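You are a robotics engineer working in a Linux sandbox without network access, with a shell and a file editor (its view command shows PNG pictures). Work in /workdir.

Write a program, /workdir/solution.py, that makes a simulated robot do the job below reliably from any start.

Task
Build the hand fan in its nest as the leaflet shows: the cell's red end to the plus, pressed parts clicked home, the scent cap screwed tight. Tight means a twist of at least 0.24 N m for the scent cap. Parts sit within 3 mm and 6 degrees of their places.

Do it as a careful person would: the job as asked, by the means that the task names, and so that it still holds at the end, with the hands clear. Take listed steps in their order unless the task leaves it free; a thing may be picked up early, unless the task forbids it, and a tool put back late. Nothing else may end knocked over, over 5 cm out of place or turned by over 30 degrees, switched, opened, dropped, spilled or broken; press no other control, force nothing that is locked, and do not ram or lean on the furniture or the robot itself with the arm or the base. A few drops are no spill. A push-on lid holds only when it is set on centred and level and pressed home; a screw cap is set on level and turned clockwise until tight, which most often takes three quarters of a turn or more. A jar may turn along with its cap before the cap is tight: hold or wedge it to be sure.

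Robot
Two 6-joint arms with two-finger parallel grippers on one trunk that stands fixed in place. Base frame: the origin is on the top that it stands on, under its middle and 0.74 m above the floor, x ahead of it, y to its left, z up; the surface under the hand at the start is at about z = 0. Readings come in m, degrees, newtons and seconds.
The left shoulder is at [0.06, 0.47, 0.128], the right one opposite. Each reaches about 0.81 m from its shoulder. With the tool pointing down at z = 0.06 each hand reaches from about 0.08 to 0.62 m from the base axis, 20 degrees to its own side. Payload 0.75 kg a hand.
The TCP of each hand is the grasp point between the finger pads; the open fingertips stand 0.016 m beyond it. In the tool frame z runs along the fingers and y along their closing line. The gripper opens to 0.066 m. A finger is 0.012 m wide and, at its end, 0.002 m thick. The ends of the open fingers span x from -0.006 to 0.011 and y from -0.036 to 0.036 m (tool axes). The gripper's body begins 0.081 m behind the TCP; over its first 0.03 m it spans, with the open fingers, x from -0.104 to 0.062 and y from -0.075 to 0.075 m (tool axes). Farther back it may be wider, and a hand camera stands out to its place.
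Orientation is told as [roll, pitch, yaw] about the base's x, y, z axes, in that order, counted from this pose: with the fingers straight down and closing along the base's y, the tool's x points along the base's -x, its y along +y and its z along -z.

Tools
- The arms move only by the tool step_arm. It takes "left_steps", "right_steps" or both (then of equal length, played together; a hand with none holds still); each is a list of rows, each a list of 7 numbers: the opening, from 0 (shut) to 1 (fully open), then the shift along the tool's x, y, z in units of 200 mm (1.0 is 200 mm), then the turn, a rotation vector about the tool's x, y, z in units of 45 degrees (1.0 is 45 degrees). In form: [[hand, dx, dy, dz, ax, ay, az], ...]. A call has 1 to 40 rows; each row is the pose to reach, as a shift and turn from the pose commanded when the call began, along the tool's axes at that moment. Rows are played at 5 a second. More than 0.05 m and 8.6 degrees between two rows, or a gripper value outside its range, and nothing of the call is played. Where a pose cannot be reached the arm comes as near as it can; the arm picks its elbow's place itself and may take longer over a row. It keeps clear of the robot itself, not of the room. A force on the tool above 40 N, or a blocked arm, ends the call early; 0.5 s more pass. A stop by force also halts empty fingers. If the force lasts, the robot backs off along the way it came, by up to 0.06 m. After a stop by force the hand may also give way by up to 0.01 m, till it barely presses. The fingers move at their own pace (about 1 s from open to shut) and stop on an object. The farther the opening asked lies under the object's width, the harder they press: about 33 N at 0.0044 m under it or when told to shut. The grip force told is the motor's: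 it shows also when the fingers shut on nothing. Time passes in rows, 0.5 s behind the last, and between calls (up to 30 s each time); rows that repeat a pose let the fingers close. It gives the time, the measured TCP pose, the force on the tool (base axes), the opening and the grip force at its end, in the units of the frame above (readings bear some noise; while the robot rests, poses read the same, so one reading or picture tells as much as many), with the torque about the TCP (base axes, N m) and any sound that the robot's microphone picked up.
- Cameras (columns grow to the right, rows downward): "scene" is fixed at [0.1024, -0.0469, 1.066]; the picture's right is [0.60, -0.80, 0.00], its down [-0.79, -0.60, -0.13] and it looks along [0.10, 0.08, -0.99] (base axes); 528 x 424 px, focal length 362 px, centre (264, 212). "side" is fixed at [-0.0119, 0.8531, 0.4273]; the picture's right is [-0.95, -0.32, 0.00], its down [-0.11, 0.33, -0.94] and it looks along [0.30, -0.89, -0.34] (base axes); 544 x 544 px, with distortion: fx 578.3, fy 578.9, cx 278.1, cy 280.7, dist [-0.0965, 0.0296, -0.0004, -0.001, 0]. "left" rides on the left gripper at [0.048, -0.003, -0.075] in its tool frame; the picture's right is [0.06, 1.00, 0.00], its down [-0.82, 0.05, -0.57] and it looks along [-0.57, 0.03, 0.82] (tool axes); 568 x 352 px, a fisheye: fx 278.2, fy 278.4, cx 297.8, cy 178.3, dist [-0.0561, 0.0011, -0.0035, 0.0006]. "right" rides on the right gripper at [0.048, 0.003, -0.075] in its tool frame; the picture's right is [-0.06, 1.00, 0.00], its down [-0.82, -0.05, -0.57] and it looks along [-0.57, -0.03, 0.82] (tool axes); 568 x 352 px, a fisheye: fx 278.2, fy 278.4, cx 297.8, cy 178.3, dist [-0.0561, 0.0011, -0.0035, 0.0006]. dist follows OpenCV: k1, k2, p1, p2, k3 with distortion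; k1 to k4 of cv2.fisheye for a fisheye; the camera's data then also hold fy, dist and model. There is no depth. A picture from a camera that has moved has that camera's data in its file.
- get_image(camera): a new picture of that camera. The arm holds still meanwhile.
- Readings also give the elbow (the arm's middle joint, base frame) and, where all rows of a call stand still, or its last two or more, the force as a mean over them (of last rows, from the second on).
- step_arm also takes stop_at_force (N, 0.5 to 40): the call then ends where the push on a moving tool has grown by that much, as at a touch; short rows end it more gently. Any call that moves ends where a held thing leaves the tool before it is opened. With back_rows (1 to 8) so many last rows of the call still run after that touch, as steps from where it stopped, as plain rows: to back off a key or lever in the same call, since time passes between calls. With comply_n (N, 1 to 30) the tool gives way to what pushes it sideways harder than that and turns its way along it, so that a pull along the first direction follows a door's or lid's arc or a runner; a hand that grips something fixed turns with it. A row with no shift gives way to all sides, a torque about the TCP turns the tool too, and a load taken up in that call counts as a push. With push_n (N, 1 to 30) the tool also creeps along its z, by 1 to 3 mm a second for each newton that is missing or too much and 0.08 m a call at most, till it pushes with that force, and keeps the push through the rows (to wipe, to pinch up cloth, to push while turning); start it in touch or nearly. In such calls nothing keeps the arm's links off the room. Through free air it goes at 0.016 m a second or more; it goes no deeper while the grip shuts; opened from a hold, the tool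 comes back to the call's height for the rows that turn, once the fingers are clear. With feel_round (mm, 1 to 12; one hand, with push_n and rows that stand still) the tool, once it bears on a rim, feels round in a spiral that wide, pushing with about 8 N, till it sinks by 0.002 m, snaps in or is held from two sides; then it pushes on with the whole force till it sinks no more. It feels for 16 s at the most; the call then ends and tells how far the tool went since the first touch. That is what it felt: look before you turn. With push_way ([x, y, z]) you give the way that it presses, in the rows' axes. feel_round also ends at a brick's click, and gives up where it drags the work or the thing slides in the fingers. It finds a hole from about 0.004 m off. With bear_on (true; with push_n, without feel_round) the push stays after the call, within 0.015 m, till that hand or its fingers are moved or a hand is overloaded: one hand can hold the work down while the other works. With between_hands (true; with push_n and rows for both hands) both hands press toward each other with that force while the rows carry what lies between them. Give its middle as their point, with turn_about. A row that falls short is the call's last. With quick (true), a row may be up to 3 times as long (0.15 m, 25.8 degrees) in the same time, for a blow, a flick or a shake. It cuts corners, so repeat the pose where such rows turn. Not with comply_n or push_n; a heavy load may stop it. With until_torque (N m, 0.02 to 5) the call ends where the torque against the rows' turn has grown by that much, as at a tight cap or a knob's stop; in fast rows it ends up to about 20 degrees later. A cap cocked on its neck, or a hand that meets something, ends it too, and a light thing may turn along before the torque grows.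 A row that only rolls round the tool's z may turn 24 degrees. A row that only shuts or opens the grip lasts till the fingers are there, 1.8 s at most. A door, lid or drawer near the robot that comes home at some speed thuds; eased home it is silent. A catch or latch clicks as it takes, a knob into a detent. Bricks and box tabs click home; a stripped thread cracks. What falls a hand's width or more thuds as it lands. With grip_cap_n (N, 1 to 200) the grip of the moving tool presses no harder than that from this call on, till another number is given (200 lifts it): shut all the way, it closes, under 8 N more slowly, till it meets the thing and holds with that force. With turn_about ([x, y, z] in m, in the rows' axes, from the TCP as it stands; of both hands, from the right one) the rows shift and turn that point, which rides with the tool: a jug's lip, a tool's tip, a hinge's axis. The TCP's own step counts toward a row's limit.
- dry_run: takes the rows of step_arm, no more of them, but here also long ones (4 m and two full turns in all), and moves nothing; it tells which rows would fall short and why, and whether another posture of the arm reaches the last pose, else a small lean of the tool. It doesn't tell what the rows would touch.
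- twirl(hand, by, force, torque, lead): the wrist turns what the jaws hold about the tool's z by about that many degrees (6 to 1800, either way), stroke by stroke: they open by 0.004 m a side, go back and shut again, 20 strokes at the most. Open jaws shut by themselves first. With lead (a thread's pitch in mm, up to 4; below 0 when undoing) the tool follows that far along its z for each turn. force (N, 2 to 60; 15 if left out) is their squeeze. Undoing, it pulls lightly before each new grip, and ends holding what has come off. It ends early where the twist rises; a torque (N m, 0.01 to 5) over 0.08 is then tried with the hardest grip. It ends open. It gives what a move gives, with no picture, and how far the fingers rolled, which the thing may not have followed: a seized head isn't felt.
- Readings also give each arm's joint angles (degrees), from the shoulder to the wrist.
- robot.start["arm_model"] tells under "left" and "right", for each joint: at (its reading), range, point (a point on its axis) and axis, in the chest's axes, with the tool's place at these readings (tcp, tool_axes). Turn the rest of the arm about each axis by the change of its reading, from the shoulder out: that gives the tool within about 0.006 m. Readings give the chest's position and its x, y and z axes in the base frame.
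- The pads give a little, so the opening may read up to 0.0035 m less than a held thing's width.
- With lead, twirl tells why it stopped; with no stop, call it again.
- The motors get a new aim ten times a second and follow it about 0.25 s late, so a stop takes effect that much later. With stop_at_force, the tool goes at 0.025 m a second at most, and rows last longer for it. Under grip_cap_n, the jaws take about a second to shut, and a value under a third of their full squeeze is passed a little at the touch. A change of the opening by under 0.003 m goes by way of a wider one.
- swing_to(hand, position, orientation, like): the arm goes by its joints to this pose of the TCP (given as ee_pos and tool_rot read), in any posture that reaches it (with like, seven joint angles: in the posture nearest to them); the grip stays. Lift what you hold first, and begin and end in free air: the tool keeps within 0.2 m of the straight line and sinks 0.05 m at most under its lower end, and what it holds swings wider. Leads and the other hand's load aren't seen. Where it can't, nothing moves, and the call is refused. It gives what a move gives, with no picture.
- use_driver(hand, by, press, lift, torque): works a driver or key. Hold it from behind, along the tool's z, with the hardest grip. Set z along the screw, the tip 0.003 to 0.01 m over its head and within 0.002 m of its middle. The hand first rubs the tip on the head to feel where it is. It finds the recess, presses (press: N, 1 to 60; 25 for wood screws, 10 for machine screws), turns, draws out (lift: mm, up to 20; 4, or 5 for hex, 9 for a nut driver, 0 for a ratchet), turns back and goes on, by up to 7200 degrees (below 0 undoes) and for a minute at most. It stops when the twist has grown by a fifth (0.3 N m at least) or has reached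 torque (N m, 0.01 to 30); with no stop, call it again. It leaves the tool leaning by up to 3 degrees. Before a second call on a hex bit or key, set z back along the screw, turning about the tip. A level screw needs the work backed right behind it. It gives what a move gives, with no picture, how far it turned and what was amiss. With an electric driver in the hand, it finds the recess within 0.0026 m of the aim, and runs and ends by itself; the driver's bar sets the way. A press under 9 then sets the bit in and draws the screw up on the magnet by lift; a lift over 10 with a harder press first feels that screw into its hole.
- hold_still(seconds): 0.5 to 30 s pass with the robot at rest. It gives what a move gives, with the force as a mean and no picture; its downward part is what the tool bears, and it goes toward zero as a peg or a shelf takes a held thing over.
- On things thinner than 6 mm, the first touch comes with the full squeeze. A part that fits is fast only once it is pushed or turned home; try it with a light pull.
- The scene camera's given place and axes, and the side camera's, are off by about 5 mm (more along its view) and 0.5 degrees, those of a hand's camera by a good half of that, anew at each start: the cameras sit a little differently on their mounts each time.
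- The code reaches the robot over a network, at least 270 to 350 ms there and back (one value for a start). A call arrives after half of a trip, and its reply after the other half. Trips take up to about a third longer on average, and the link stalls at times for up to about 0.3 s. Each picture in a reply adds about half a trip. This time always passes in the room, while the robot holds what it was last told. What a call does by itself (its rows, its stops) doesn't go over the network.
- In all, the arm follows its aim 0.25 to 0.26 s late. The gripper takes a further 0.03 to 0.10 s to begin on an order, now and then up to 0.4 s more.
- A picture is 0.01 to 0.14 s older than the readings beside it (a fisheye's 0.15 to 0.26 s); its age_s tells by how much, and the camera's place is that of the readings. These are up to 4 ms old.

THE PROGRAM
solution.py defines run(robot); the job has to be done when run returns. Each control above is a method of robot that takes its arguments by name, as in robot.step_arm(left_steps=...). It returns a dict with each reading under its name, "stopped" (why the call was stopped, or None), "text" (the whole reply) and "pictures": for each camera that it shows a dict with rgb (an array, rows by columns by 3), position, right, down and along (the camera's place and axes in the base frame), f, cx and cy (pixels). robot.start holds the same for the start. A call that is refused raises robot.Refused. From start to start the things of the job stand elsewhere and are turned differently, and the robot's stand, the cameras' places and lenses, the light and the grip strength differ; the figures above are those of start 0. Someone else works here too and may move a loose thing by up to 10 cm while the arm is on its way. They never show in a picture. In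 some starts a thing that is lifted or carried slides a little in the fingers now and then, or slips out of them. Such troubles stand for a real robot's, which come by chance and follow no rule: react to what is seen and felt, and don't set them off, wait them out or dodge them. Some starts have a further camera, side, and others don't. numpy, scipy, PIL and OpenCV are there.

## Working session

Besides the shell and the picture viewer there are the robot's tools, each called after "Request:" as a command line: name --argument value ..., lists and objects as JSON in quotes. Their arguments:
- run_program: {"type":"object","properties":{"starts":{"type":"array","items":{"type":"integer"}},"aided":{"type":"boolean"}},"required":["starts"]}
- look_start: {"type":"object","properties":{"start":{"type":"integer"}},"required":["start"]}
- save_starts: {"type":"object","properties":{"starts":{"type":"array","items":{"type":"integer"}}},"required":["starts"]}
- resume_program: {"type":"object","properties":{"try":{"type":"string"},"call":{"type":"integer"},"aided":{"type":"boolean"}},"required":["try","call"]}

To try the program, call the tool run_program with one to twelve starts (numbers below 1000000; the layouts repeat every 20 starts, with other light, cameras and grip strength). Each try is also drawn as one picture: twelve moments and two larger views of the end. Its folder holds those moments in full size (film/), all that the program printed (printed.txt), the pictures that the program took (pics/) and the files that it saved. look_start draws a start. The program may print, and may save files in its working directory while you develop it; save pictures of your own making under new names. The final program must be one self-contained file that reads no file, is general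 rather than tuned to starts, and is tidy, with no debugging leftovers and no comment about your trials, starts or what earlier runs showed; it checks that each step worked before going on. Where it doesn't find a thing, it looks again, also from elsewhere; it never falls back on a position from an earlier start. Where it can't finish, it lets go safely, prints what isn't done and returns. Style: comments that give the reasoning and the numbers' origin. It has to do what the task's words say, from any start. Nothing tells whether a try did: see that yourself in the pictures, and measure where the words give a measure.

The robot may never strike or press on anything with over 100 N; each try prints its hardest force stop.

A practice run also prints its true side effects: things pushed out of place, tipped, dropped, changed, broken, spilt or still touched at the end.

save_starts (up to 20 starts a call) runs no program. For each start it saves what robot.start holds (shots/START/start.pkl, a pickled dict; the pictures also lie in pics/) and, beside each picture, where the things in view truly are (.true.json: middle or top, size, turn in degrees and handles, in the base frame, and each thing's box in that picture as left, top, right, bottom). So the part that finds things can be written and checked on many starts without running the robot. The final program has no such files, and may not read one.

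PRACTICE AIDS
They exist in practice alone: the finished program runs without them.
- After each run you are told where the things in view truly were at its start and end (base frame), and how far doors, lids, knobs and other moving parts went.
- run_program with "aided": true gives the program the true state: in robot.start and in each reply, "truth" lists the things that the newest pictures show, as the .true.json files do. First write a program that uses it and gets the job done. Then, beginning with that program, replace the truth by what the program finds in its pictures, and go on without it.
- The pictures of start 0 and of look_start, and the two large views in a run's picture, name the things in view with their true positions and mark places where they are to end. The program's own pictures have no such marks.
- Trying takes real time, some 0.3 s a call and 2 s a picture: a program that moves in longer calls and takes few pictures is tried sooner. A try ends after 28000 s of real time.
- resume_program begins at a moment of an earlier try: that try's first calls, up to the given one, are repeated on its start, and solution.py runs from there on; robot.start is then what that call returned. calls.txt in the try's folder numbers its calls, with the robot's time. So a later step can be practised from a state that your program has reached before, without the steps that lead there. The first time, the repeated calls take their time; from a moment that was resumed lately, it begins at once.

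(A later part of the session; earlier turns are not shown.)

```bash
cd /workdir/runs/002_start0; ls -R . | head -60; cat calls.txt; grep -E "ee_pos|tool_rot|refused|stopped" printed.txt | head -60; cat pics/*003*.json
```

```text
.:
calls.txt
film
film.png
pics
printed.txt
solution.py

./film:
00_0s.png
01_5s.png
02_5s.png
03_12s.png
04_12s.png
05_19s.png
06_19s.png
07_25s.png
08_25s.png
09_31s.png
10_31s.png
11_31s.png

./pics:
000_left.json
000_left.png
000_right.json
000_right.png
000_scene.json
000_scene.png
000_side.json
000_side.png
004_right.json
004_right.png
007_right.json
007_right.png
011_left.json
011_left.png
013_left.json
013_left.png
017_right.json
017_right.png
023_left.json
023_left.png
1 1.7 s swing_to
2 3.2 s swing_to
3 4.7 s swing_to
4 5.0 s get_image
5 7.0 s swing_to
6 7.3 s get_image
7 9.8 s swing_to
8 12.1 s swing_to
9 12.5 s get_image
10 14.4 s swing_to
11 14.7 s get_image
12 16.8 s swing_to
13 19.0 s swing_to
14 19.3 s get_image
15 22.0 s swing_to
16 24.6 s swing_to
17 24.9 s get_image
18 27.4 s swing_to
19 29.1 s swing_to
20 30.8 s step_arm
left_ee_pos: [0.2509, 0.3483, 0.2471]
left_tool_rot: [0.4, 0.6, 0.1]
right_ee_pos: [0.3207, -0.1456, 0.2185]
right_tool_rot: [-0.9, 0.7, 0.4]
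left_ee_pos: [0.2997, 0.302, 0.2942]
left_tool_rot: [0.6, 1.0, 0.0]
right_ee_pos: [0.4893, -0.1542, 0.055]
right_tool_rot: [-1.0, -8.3, -0.1]
left_ee_pos: [0.2997, 0.3018, 0.2945]
left_tool_rot: [0.6, 0.9, 0.0]
right_ee_pos: [0.4924, -0.0533, 0.0521]
right_tool_rot: [-1.2, -8.5, 0.5]
left_ee_pos: [0.4929, 0.0549, 0.0534]
left_tool_rot: [1.3, -8.3, -0.3]
right_ee_pos: [0.3018, -0.2975, 0.2937]
right_tool_rot: [-0.8, 0.9, 0.1]
left_ee_pos: [0.491, 0.1406, 0.0445]
left_tool_rot: [1.4, -8.1, -0.1]
right_ee_pos: [0.3016, -0.2975, 0.2937]
right_tool_rot: [-0.8, 0.9, 0.1]
left_ee_pos: [0.3014, 0.2971, 0.2935]
left_tool_rot: [1.0, 0.8, 0.2]
right_ee_pos: [0.5472, -0.1506, 0.1334]
right_tool_rot: [-1.0, -8.5, 0.2]
refused it found no way there; nothing moved
refused it found no way there; nothing moved
left_ee_pos: [0.5489, 0.1431, 0.1336]
left_tool_rot: [0.7, -8.5, 0.3]
right_ee_pos: [0.3024, -0.2982, 0.294]
right_tool_rot: [-0.9, 0.6, 0.2]
refused it found no way there; nothing moved
refused it found no way there; nothing moved
refused it found no way there; nothing moved
refused it found no way there; nothing moved
dict_keys(['stopped', 'text', 'taken', 'truth', 'pictures']) taken
dict_keys(['stopped', 'text', 'time', 'left_ee_pos', 'left_tool_rot', 'left_force', 'left_torque', 'left_width', 'left_grasp_force', 'left_joint angles', 'left_elbow', 'right_ee_pos', 'right_tool_rot', 'right_force', 'right_torque', 'right_width', 'right_grasp_force', 'right_joint angles', 'right_elbow', "left joints allow a turn about the tool's z of", 'chest position', 'chest axes', 'truth', 'pictures']) time: 30.8
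left_ee_pos: [0.2987, 0.3, 0.3138]
left_tool_rot: [0.7, 0.9, -0.3]
right_ee_pos: [0.3019, -0.2985, 0.2937]
right_tool_rot: [-0.9, 0.7, 0.2]cat: 'pics/*003*.json': No such file or directory
```

```bash
cd /workdir/runs/002_start0; python3 -c "
import cv2,numpy as np
n=['004_right','007_right','011_left','013_left','017_right','023_left']
ims=[cv2.resize(cv2.imread('pics/'+k+'.png')[::-1,::-1],None,fx=1.7,fy=1.7,interpolation=cv2.INTER_CUBIC) for k in n]
cv2.imwrite('/workdir/tmp/a.png',np.vstack([np.hstack(ims[i:i+2][::-1]) for i in (4,2,0)]))
"
```

```text
(no output)
```

View /workdir/tmp/a.png

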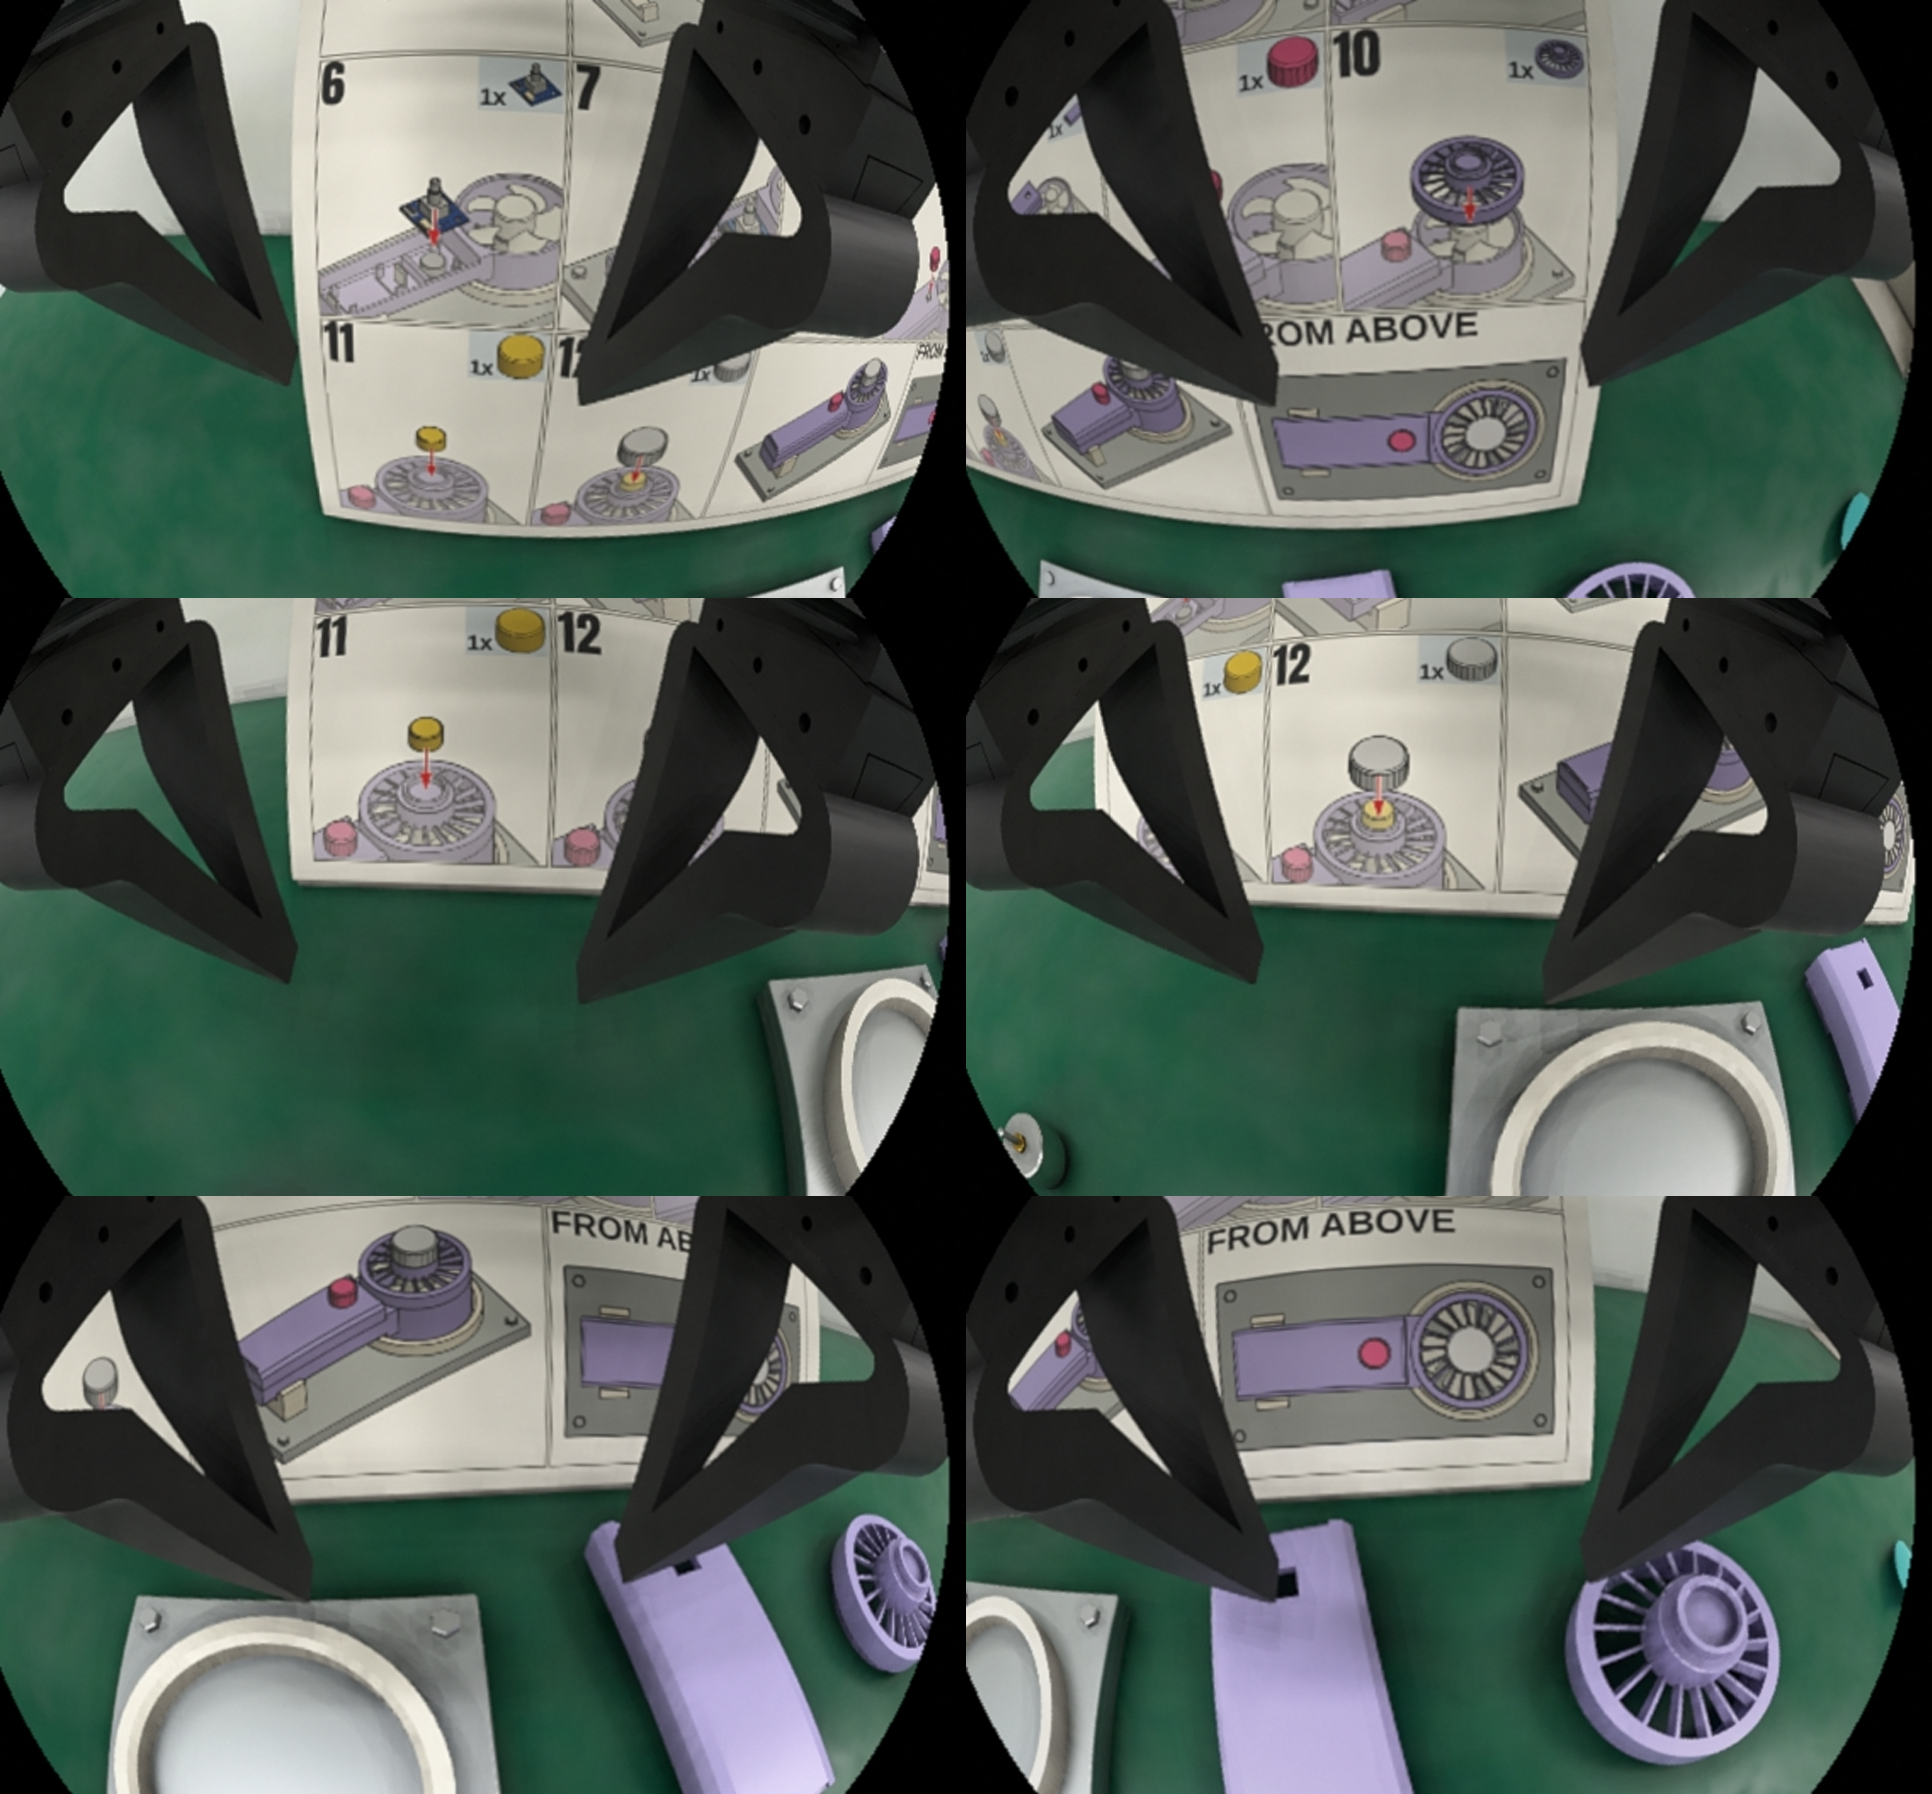

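```bash
cd /workdir; cat > solution.py <<'E'
import numpy as np
from scipy.spatial.transform import Rotation as Ro
def run(robot):
    def sw(h,p,o):
        try:
            r=robot.swing_to(hand=h,position=list(p),orientation=list(o)); return True
        except robot.Refused as e: print('refused',p,e); return False
    sw('left',[0.25,0.35,0.25],[0,0,0])
    for hand,ys in (('right',(-0.17,-0.09,-0.01)),('left',(0.07,0.15))):
        if hand=='left': sw('right',[0.3,-0.3,0.3],[0,0,0])
        for y in ys:
            for z,x in ((0.135,0.63),(0.215,0.69)):
                for pit in (-35,-50):
                    if sw(hand,[x-0.05,y,z+0.02],[0,pit,0]):
                        robot.get_image(camera=hand); break
E
```

```text
(no output)
```

Request:
run_program --starts '[0]' --aided true

```text
start 0: the program ran to its end; ended at 20 s after 24 calls; force stops 0; side effects: none; picture: runs/003_start0/film.png
truly, at the start (base frame, m): front shell middle [0.235, 0.301, 0.017], turned -147.0 degrees; power key middle [0.28, -0.139, 0.006], turned 158.0 degrees; speed board middle [0.262, 0.021, 0.014], turned 163.0 degrees; scent pad middle [0.358, -0.074, 0.005], turned -142.0 degrees; motor middle [0.423, 0.172, 0.014], turned -49.0 degrees; five-blade impeller middle [0.372, 0.265, 0.008], turned 64.0 degrees; short cell middle [0.322, 0.146, 0.009], turned -118.0 degrees; handle cover middle [0.468, -0.125, 0.01], turned -81.0 degrees; speed wheel middle [0.232, -0.316, 0.006], turned -128.0 degrees; back grille middle [0.473, -0.227, 0.015], turned -76.0 degrees; scent cap middle [0.316, -0.191, 0.007], turned 106.0 degrees; short cell rest middle [0.37, -0.125, 0.004], turned 0.0 degrees; three-blade propeller middle [0.434, -0.419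, 0.01], turned -70.0 degrees; hand fan leaflet middle [0.639, -0.01, 0.133], turned -90.0 degrees; speed knob middle [0.33, -0.45, 0.007], turned -90.0 degrees; battery lid middle [0.325, -0.535, 0.009], turned -88.0 degrees
truly, at the end (base frame, m): front shell middle [0.235, 0.301, 0.017], turned -147.0 degrees; power key middle [0.28, -0.139, 0.006], turned 158.0 degrees; speed board middle [0.262, 0.021, 0.014], turned 163.0 degrees; scent pad middle [0.358, -0.074, 0.005], turned -142.0 degrees; motor middle [0.423, 0.172, 0.014], turned -49.0 degrees; five-blade impeller middle [0.372, 0.265, 0.008], turned 64.0 degrees; short cell middle [0.322, 0.146, 0.009], turned -118.0 degrees; handle cover middle [0.468, -0.125, 0.01], turned -81.0 degrees; speed wheel middle [0.232, -0.316, 0.006], turned -128.0 degrees; back grille middle [0.473, -0.227, 0.015], turned -76.0 degrees; scent cap middle [0.316, -0.191, 0.007], turned 106.0 degrees; hand fan leaflet middle [0.639, -0.01, 0.133], turned -90.0 degrees; speed knob middle [0.33, -0.45, 0.007], turned -90.0 degrees; three-blade propeller middle [0.434, -0.419, 0.01], turned -70.0 degrees; short cell rest middle [0.37, -0.125, 0.004], turned 0.0 degrees; battery lid middle [0.325, -0.535, 0.009], turned -88.0 degrees
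refused [0.6399999999999999, -0.17, 0.235] it found no way there; nothing moved
refused [0.6399999999999999, -0.09, 0.235] it found no way there; nothing moved
refused [0.6399999999999999, -0.09, 0.235] it found no way there; nothing moved
refused [0.58, -0.01, 0.155] it found no way there; nothing moved
refused [0.58, -0.01, 0.155] it found no way there; nothing moved
refused [0.6399999999999999, -0.01, 0.235] it found no way there; nothing moved
refused [0.6399999999999999, -0.01, 0.235] it found no way there; nothing moved
refused [0.6399999999999999, 0.07, 0.235] it found no way there; nothing moved
refused [0.6399999999999999, 0.07, 0.235] it found no way there; nothing moved
refused [0.6399999999999999, 0.15, 0.235] it found no way there; nothing moved
```

```bash
cd /workdir; cat > tmp/mont.py <<'E'
import cv2,numpy as np,sys,glob
# usage: mont.py out cols scale flip files...
out,cols,sc,flip=sys.argv[1],int(sys.argv[2]),float(sys.argv[3]),int(sys.argv[4])
ims=[]
for f in sys.argv[5:]:
    im=cv2.imread(f)
    if flip: im=np.ascontiguousarray(im[::-1,::-1])
    im=cv2.resize(im,None,fx=sc,fy=sc,interpolation=cv2.INTER_CUBIC if sc>1 else cv2.INTER_AREA)
    cv2.putText(im,f.split('/')[-1][:-4],(3,14),0,0.5,(0,255,255),1)
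    ims.append(im)
h=max(i.shape[0] for i in ims);w=max(i.shape[1] for i in ims)
ims=[cv2.copyMakeBorder(i,0,h-i.shape[0],0,w-i.shape[1],0) for i in ims]
while len(ims)%cols: ims.append(np.zeros_like(ims[0]))
cv2.imwrite(out,np.vstack([np.hstack(ims[i:i+cols]) for i in range(0,len(ims),cols)]))
E
python3 tmp/mont.py tmp/a.png 2 1.7 1 $(ls runs/003_start0/pics/*.png | grep -v 000_)
```

```text
(no output)
```

View /workdir/tmp/a.png

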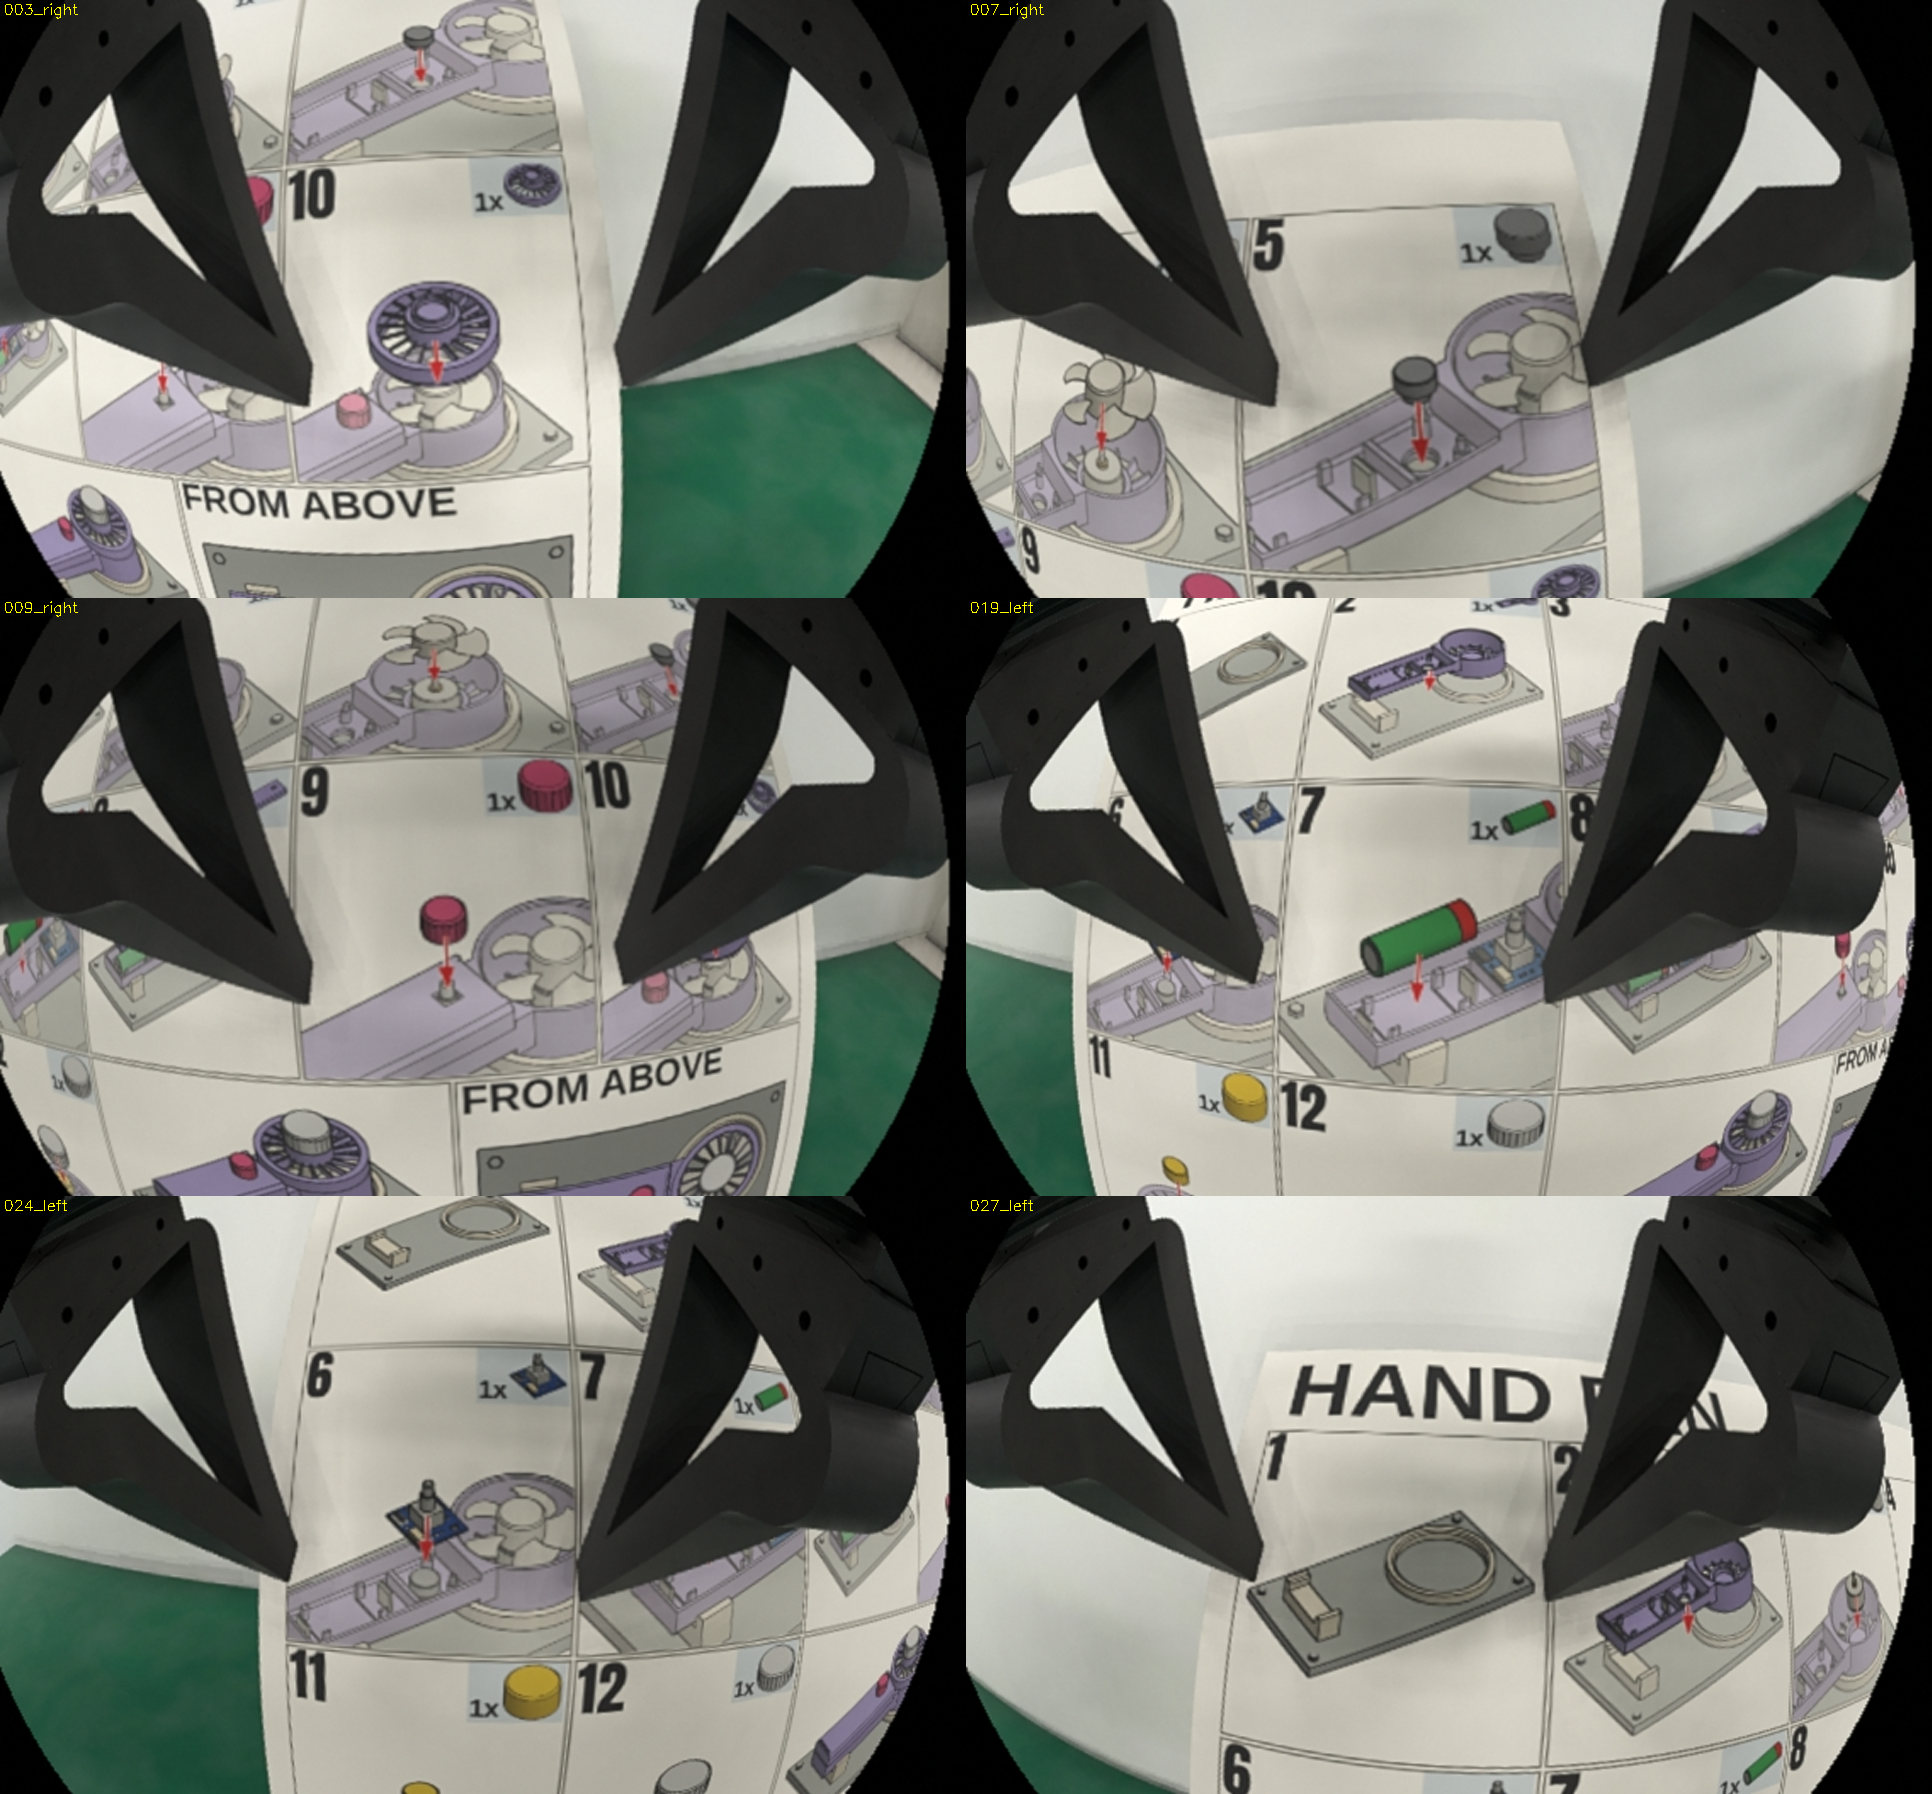

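```bash
cd /workdir; cat > solution.py <<'E'
import numpy as np, pickle
from scipy.spatial.transform import Rotation as Ro
def run(robot):
    log=[]
    T={t['name']:t for t in robot.start['truth']}
    def sw(h,p,o):
        try:
            r=robot.swing_to(hand=h,position=[float(x) for x in p],orientation=list(o)); return r
        except robot.Refused as e: print('refused',p,e); return None
    def shot(h,p,o,name):
        r=sw(h,p,o)
        if r is None: return
        r=robot.hold_still(seconds=0.5)
        q=robot.get_image(camera=h)
        log.append(dict(name=name,hand=h,cmd=(p,o),read={k:v for k,v in r.items() if k not in('pictures','truth')},pic=q['pictures'][h]))
    T['nest']=dict(centre=[0.37,0.0,0.01]);T['nest2']=dict(centre=[0.44,0.0,0.01]);T['nest3']=dict(centre=[0.33,0.0,0.01])
    sw('right',[0.25,-0.35,0.25],[0,0,0])
    for h,names in (('left',['front shell','motor','five-blade impeller','short cell','speed board','nest','nest2','nest3']),('right',['power key','scent pad','handle cover','speed wheel','back grille','scent cap','short cell rest','nest'])):
        if h=='right': sw('left',[0.25,0.35,0.25],[0,0,0])
        s=1 if h=='left' else -1
        for n in names:
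            c=np.array(T[n]['centre'])
            for yaw,pit in ((0,0),(-s*70,0),(0,25),(-s*50,-25)):
                z=0.075 if n=='front shell' else 0.06
                R=Ro.from_euler('ZY',[yaw,pit],degrees=True)
                p=c+R.apply([0,0,z-c[2]])
                shot(h,p,[0,pit,yaw],n)
            sw(h,c+[0,0,0.12],[0,0,0])
    pickle.dump(log,open('log.pkl','wb'))
    r=sw('right',[0.35,-0.05,0.08],[0,0,0])
    print(r['right_ee_pos'],r['right_tool_rot'])
    for d in ([1,0,0],[-1,0,0],[0,1,0],[0,-1,0],[0,0,1],[0,0,-1]):
        for i in range(8):
            r=robot.step_arm(right_steps=[[1]+[x*0.001/0.2 for x in d]+[0,0,0]])
            print(d,r['time'],r['right_ee_pos'],r['right_tool_rot'],r['right_force'],r['right_joint angles'])
E
```

```text
(no output)
```

Request:
run_program --starts '[0]' --aided true

```text
start 0: the program ran to its end; ended at 302 s after 245 calls; force stops 0; side effects: none; picture: runs/004_start0/film.png
truly, at the start (base frame, m): front shell middle [0.235, 0.301, 0.017], turned -147.0 degrees; power key middle [0.28, -0.139, 0.006], turned 158.0 degrees; speed board middle [0.262, 0.021, 0.014], turned 163.0 degrees; scent pad middle [0.358, -0.074, 0.005], turned -142.0 degrees; motor middle [0.423, 0.172, 0.014], turned -49.0 degrees; five-blade impeller middle [0.372, 0.265, 0.008], turned 64.0 degrees; short cell middle [0.322, 0.146, 0.009], turned -118.0 degrees; handle cover middle [0.468, -0.125, 0.01], turned -81.0 degrees; speed wheel middle [0.232, -0.316, 0.006], turned -128.0 degrees; back grille middle [0.473, -0.227, 0.015], turned -76.0 degrees; scent cap middle [0.316, -0.191, 0.007], turned 106.0 degrees; short cell rest middle [0.37, -0.125, 0.004], turned 0.0 degrees; three-blade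 propeller middle [0.434, -0.419, 0.01], turned -70.0 degrees; hand fan leaflet middle [0.639, -0.01, 0.133], turned -90.0 degrees; speed knob middle [0.33, -0.45, 0.007], turned -90.0 degrees; battery lid middle [0.325, -0.535, 0.009], turned -88.0 degrees
truly, at the end (base frame, m): front shell middle [0.235, 0.301, 0.017], turned -147.0 degrees; power key middle [0.28, -0.139, 0.006], turned 158.0 degrees; speed board middle [0.262, 0.021, 0.014], turned 163.0 degrees; scent pad middle [0.358, -0.074, 0.005], turned -142.0 degrees; motor middle [0.423, 0.172, 0.014], turned -49.0 degrees; five-blade impeller middle [0.372, 0.265, 0.008], turned 64.0 degrees; short cell middle [0.322, 0.146, 0.009], turned -118.0 degrees; handle cover middle [0.468, -0.125, 0.01], turned -81.0 degrees; back grille middle [0.475, -0.23, 0.015], turned -77.0 degrees; scent cap middle [0.316, -0.191, 0.007], turned 106.0 degrees; short cell rest middle [0.37, -0.125, 0.004], turned 0.0 degrees; hand fan leaflet middle [0.643, -0.017, 0.133], turned -87.0 degrees; three-blade propeller middle [0.434, -0.419, 0.01], turned -70.0 degrees; speed knob middle [0.33, -0.45, 0.007], turned -90.0 degrees
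.5]
[0, -1, 0] 280.7 [0.3489, -0.0469, 0.0688] [-1.2, 0.7, 0.2] [3.2, 6.4, 0.9] [55.7, 36.1, 0.0, 66.8, -0.1, 78.5, 55.5]
[0, -1, 0] 281.7 [0.348, -0.0482, 0.0662] [-1.5, 0.8, 0.2] [5.4, 9.1, 0.9] [55.7, 36.1, 0.0, 67.3, -0.1, 78.3, 55.5]
[0, -1, 0] 282.7 [0.3477, -0.049, 0.0647] [-1.6, 0.9, 0.2] [5.3, 8.8, -0.1] [55.7, 36.1, 0.0, 67.6, -0.1, 78.1, 55.5]
[0, -1, 0] 283.8 [0.3476, -0.0492, 0.0644] [-1.6, 0.9, 0.2] [5.5, 9.4, -0.4] [55.7, 36.1, 0.0, 67.7, -0.1, 78.1, 55.5]
[0, -1, 0] 284.9 [0.3467, -0.0511, 0.061] [-1.8, 1.1, 0.2] [6.8, 10.8, -0.8] [55.7, 36.0, 0.0, 68.4, -0.1, 77.7, 55.5]
[0, 0, 1] 285.9 [0.3467, -0.0512, 0.061] [-1.8, 1.1, 0.2] [6.5, 11.2, -0.3] [55.6, 36.0, 0.0, 68.5, -0.1, 77.7, 55.5]
[0, 0, 1] 286.9 [0.3469, -0.0511, 0.061] [-1.7, 1.0, 0.2] [6.7, 10.4, -0.5] [55.6, 36.0, 0.0, 68.5, -0.1, 77.5, 55.4]
[0, 0, 1] 288.0 [0.3467, -0.0515, 0.0597] [-1.8, 1.1, 0.2] [4.4, 6.5, -1.2] [55.6, 36.0, 0.0, 68.8, -0.1, 77.3, 55.4]
[0, 0, 1] 289.0 [0.347, -0.0513, 0.0594] [-1.7, 1.0, 0.2] [6.1, 10.5, -0.1] [55.6, 35.9, 0.0, 68.9, -0.1, 77.1, 55.4]
[0, 0, 1] 290.1 [0.3472, -0.0513, 0.0594] [-1.5, 0.9, 0.2] [5.0, 8.8, 0.0] [55.6, 35.9, 0.0, 69.0, -0.1, 76.9, 55.4]
[0, 0, 1] 291.1 [0.3469, -0.0515, 0.0586] [-1.6, 0.9, 0.2] [6.2, 8.8, -0.3] [55.6, 35.9, 0.0, 69.1, -0.1, 76.8, 55.4]
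[0, 0, 1] 292.1 [0.3467, -0.0517, 0.0572] [-1.6, 0.9, 0.2] [6.1, 9.0, -0.5] [55.6, 35.9, 0.0, 69.4, -0.1, 76.5, 55.4]
[0, 0, 1] 293.2 [0.3467, -0.0519, 0.0572] [-1.6, 0.9, 0.2] [3.4, 6.3, -0.8] [55.6, 35.9, 0.0, 69.5, -0.1, 76.5, 55.4]
[0, 0, -1] 294.2 [0.3467, -0.0521, 0.0573] [-1.6, 0.9, 0.2] [2.7, 3.8, -1.0] [55.6, 35.9, 0.0, 69.5, -0.1, 76.6, 55.4]
[0, 0, -1] 295.3 [0.3466, -0.0528, 0.0576] [-1.8, 1.1, 0.2] [-1.9, -0.7, -2.2] [55.6, 35.8, 0.0, 69.5, -0.1, 76.8, 55.4]
[0, 0, -1] 296.3 [0.3467, -0.0527, 0.0579] [-1.8, 1.1, 0.2] [-1.3, -2.0, -2.1] [55.6, 35.8, 0.0, 69.4, -0.1, 76.9, 55.4]
[0, 0, -1] 297.3 [0.3462, -0.0535, 0.0583] [-2.0, 1.2, 0.1] [-2.6, -2.0, -2.7] [55.6, 35.8, 0.0, 69.3, -0.1, 77.2, 55.4]
[0, 0, -1] 298.4 [0.3463, -0.0535, 0.0585] [-2.0, 1.2, 0.1] [0.1, -1.9, -2.6] [55.6, 35.8, 0.0, 69.3, -0.1, 77.2, 55.4]
[0, 0, -1] 299.4 [0.3458, -0.0537, 0.0589] [-2.1, 1.3, 0.1] [-1.4, -3.0, -4.1] [55.6, 35.8, 0.0, 69.3, -0.1, 77.4, 55.4]
[0, 0, -1] 300.5 [0.3457, -0.0539, 0.0592] [-2.2, 1.3, 0.1] [0.0, 1.0, -3.6] [55.6, 35.8, 0.0, 69.3, -0.1, 77.5, 55.4]
[0, 0, -1] 301.5 [0.3456, -0.0546, 0.0597] [-2.3, 1.4, 0.1] [-0.7, 1.4, -2.8] [55.6, 35.8, 0.0, 69.2, -0.1, 77.7, 55.4]
```

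```bash
cd /workdir; cat runs/004_start0/printed.txt | cut -c1-150 | head -45; cat > tmp/v.py <<'E'
import pickle,cv2,numpy as np,sys
log=pickle.load(open('runs/004_start0/log.pkl','rb'))
def mont(names,out,sc=2.2):
    rows=[]
    for n in names:
        ims=[cv2.resize(l['pic']['rgb'][::-1,::-1,::-1][60:330,150:390],None,fx=sc,fy=sc,interpolation=cv2.INTER_CUBIC) for l in log if l['name']==n][:4]
        while len(ims)<4: ims.append(ims[0]*0)
        rows.append(np.hstack(ims))
    cv2.imwrite(out,np.vstack(rows))
mont(['front shell','motor','five-blade impeller'],'tmp/a.png',2)
mont(['speed board','short cell','power key'],'tmp/b.png',2)
mont(['handle cover','back grille','scent cap'],'tmp/c.png',2)
E
python3 tmp/v.py
```

```text
refused [0.39113091 0.         0.05531539] it found no way there; nothing moved
refused [0.44 0.   0.06] it found no way there; nothing moved
refused [0.44 0.   0.06] it found no way there; nothing moved
refused [0.46113091 0.         0.05531539] it found no way there; nothing moved
refused [0.44 0.   0.13] it found no way there; nothing moved
refused [0.35113091 0.         0.05531539] it found no way there; nothing moved
refused [ 0.48913091 -0.125       0.05531539] it found no way there; nothing moved
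refused [0.39113091 0.         0.05531539] it found no way there; nothing moved
[0.3475, -0.0511, 0.0615] [-1.9, 1.1, 0.1]
[1, 0, 0] 252.6 [0.3471, -0.0512, 0.0619] [-1.8, 1.0, 0.1] [6.8, 11.1, -1.2] [55.6, 36.0, 0.0, 68.4, -0.2, 77.8, 55.5]
[1, 0, 0] 253.6 [0.3464, -0.0522, 0.0617] [-1.9, 1.1, 0.1] [7.4, 10.8, -1.1] [55.6, 35.8, 0.0, 68.7, -0.2, 77.7, 55.5]
[1, 0, 0] 254.6 [0.3461, -0.0531, 0.0624] [-1.9, 1.1, 0.1] [8.4, 10.9, -1.5] [55.6, 35.5, 0.0, 69.1, -0.2, 77.6, 55.5]
[1, 0, 0] 255.7 [0.3461, -0.0531, 0.0624] [-1.9, 1.1, 0.1] [7.6, 10.2, -0.7] [55.6, 35.5, 0.0, 69.1, -0.2, 77.6, 55.5]
[1, 0, 0] 256.7 [0.3457, -0.0535, 0.0619] [-1.9, 1.1, 0.1] [7.5, 10.2, -0.7] [55.6, 35.5, 0.0, 69.3, -0.1, 77.5, 55.5]
[1, 0, 0] 257.8 [0.3452, -0.0535, 0.0615] [-1.9, 1.1, 0.1] [7.5, 10.1, -1.3] [55.7, 35.4, 0.0, 69.4, -0.1, 77.4, 55.5]
[1, 0, 0] 258.8 [0.3439, -0.0536, 0.0613] [-1.9, 1.1, 0.2] [7.4, 9.9, -1.1] [55.8, 35.2, 0.0, 69.8, -0.1, 77.1, 55.6]
[1, 0, 0] 259.8 [0.3434, -0.0535, 0.0618] [-1.8, 1.0, 0.2] [7.5, 10.3, -0.3] [55.8, 35.1, 0.0, 69.9, -0.1, 77.1, 55.6]
[-1, 0, 0] 260.9 [0.3428, -0.0538, 0.0627] [-1.8, 1.0, 0.2] [4.3, 5.6, -2.6] [55.9, 35.0, 0.0, 70.1, -0.1, 77.1, 55.7]
[-1, 0, 0] 261.9 [0.3427, -0.0538, 0.0628] [-1.8, 1.0, 0.2] [3.3, 4.0, -1.6] [55.9, 34.9, 0.0, 70.1, -0.1, 77.1, 55.7]
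[-1, 0, 0] 263.0 [0.3426, -0.054, 0.063] [-1.9, 1.1, 0.2] [-1.3, -1.7, -2.7] [55.9, 34.9, 0.0, 70.1, -0.1, 77.2, 55.7]
[-1, 0, 0] 264.0 [0.3422, -0.0543, 0.0631] [-1.9, 1.1, 0.2] [-2.0, -3.5, -2.5] [55.9, 34.9, 0.0, 70.1, -0.1, 77.3, 55.7]
[-1, 0, 0] 265.0 [0.3426, -0.0537, 0.0645] [-1.9, 1.1, 0.2] [-4.1, -5.3, -2.0] [55.9, 34.9, 0.0, 69.8, -0.1, 77.5, 55.7]
[-1, 0, 0] 266.1 [0.343, -0.0535, 0.065] [-1.8, 1.0, 0.2] [-5.2, -5.4, -1.4] [55.9, 34.9, 0.0, 69.7, -0.1, 77.5, 55.7]
[-1, 0, 0] 267.1 [0.3443, -0.0538, 0.0659] [-1.7, 1.0, 0.2] [-3.9, -5.0, -2.2] [55.7, 34.9, 0.0, 69.5, -0.1, 77.6, 55.5]
[-1, 0, 0] 268.2 [0.345, -0.0535, 0.0668] [-1.6, 0.9, 0.2] [-5.6, -7.4, -1.5] [55.7, 34.9, 0.0, 69.3, -0.1, 77.6, 55.5]
[0, 1, 0] 269.2 [0.3456, -0.0528, 0.0678] [-1.5, 0.8, 0.2] [-5.6, -7.5, -1.4] [55.7, 34.9, 0.0, 69.1, -0.1, 77.8, 55.5]
[0, 1, 0] 270.3 [0.3466, -0.0513, 0.0699] [-1.3, 0.7, 0.2] [-6.5, -8.9, -0.8] [55.7, 35.0, 0.0, 68.6, -0.1, 78.0, 55.5]
[0, 1, 0] 271.3 [0.3471, -0.0509, 0.0701] [-1.3, 0.7, 0.2] [-6.3, -8.9, -1.2] [55.6, 35.1, 0.0, 68.3, -0.1, 78.1, 55.5]
[0, 1, 0] 272.3 [0.3479, -0.0499, 0.0702] [-1.3, 0.7, 0.2] [-6.6, -9.6, -0.7] [55.6, 35.3, 0.0, 67.8, -0.1, 78.3, 55.4]
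[0, 1, 0] 273.4 [0.3479, -0.0498, 0.0697] [-1.3, 0.7, 0.2] [-6.2, -8.9, -0.5] [55.6, 35.4, 0.0, 67.8, -0.1, 78.3, 55.4]
[0, 1, 0] 274.4 [0.3486, -0.0489, 0.0699] [-1.3, 0.7, 0.2] [-6.4, -9.7, -0.4] [55.6, 35.7, 0.0, 67.3, -0.1, 78.5, 55.4]
[0, 1, 0] 275.5 [0.349, -0.0482, 0.0702] [-1.3, 0.7, 0.2] [-6.4, -9.6, -1.4] [55.6, 35.8, 0.0, 67.0, -0.1, 78.6, 55.4]
[0, 1, 0] 276.5 [0.3493, -0.0468, 0.0707] [-1.2, 0.7, 0.2] [-5.9, -10.2, -0.6] [55.7, 36.1, 0.0, 66.5, -0.1, 78.9, 55.5]
[0, -1, 0] 277.6 [0.3498, -0.0461, 0.0705] [-1.1, 0.6, 0.2] [0.3, -1.5, 0.8] [55.7, 36.1, 0.0, 66.4, -0.1, 78.7, 55.5]
[0, -1, 0] 278.6 [0.35, -0.0458, 0.0704] [-1.0, 0.5, 0.2] [1.7, 2.5, 1.1] [55.7, 36.1, 0.0, 66.4, -0.1, 78.6, 55.5]
[0, -1, 0] 279.6 [0.3496, -0.0464, 0.0697] [-1.1, 0.6, 0.2] [3.6, 4.6, 1.4] [55.7, 36.1, 0.0, 66.6, -0.1, 78.6, 55.5]
[0, -1, 0] 280.7 [0.3489, -0.0469, 0.0688] [-1.2, 0.7, 0.2] [3.2, 6.4, 0.9] [55.7, 36.1, 0.0, 66.8, -0.1, 78.5, 55.5]
[0, -1, 0] 281.7 [0.348, -0.0482, 0.0662] [-1.5, 0.8, 0.2] [5.4, 9.1, 0.9] [55.7, 36.1, 0.0, 67.3, -0.1, 78.3, 55.5]
[0, -1, 0] 282.7 [0.3477, -0.049, 0.0647] [-1.6, 0.9, 0.2] [5.3, 8.8, -0.1] [55.7, 36.1, 0.0, 67.6, -0.1, 78.1, 55.5]
[0, -1, 0] 283.8 [0.3476, -0.0492, 0.0644] [-1.6, 0.9, 0.2] [5.5, 9.4, -0.4] [55.7, 36.1, 0.0, 67.7, -0.1, 78.1, 55.5]
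[0, -1, 0] 284.9 [0.3467, -0.0511, 0.061] [-1.8, 1.1, 0.2] [6.8, 10.8, -0.8] [55.7, 36.0, 0.0, 68.4, -0.1, 77.7, 55.5]
[0, 0, 1] 285.9 [0.3467, -0.0512, 0.061] [-1.8, 1.1, 0.2] [6.5, 11.2, -0.3] [55.6, 36.0, 0.0, 68.5, -0.1, 77.7, 55.5]
[0, 0, 1] 286.9 [0.3469, -0.0511, 0.061] [-1.7, 1.0, 0.2] [6.7, 10.4, -0.5] [55.6, 36.0, 0.0, 68.5, -0.1, 77.5, 55.4]
[0, 0, 1] 288.0 [0.3467, -0.0515, 0.0597] [-1.8, 1.1, 0.2] [4.4, 6.5, -1.2] [55.6, 36.0, 0.0, 68.8, -0.1, 77.3, 55.4]
[0, 0, 1] 289.0 [0.347, -0.0513, 0.0594] [-1.7, 1.0, 0.2] [6.1, 10.5, -0.1] [55.6, 35.9, 0.0, 68.9, -0.1, 77.1, 55.4]
```

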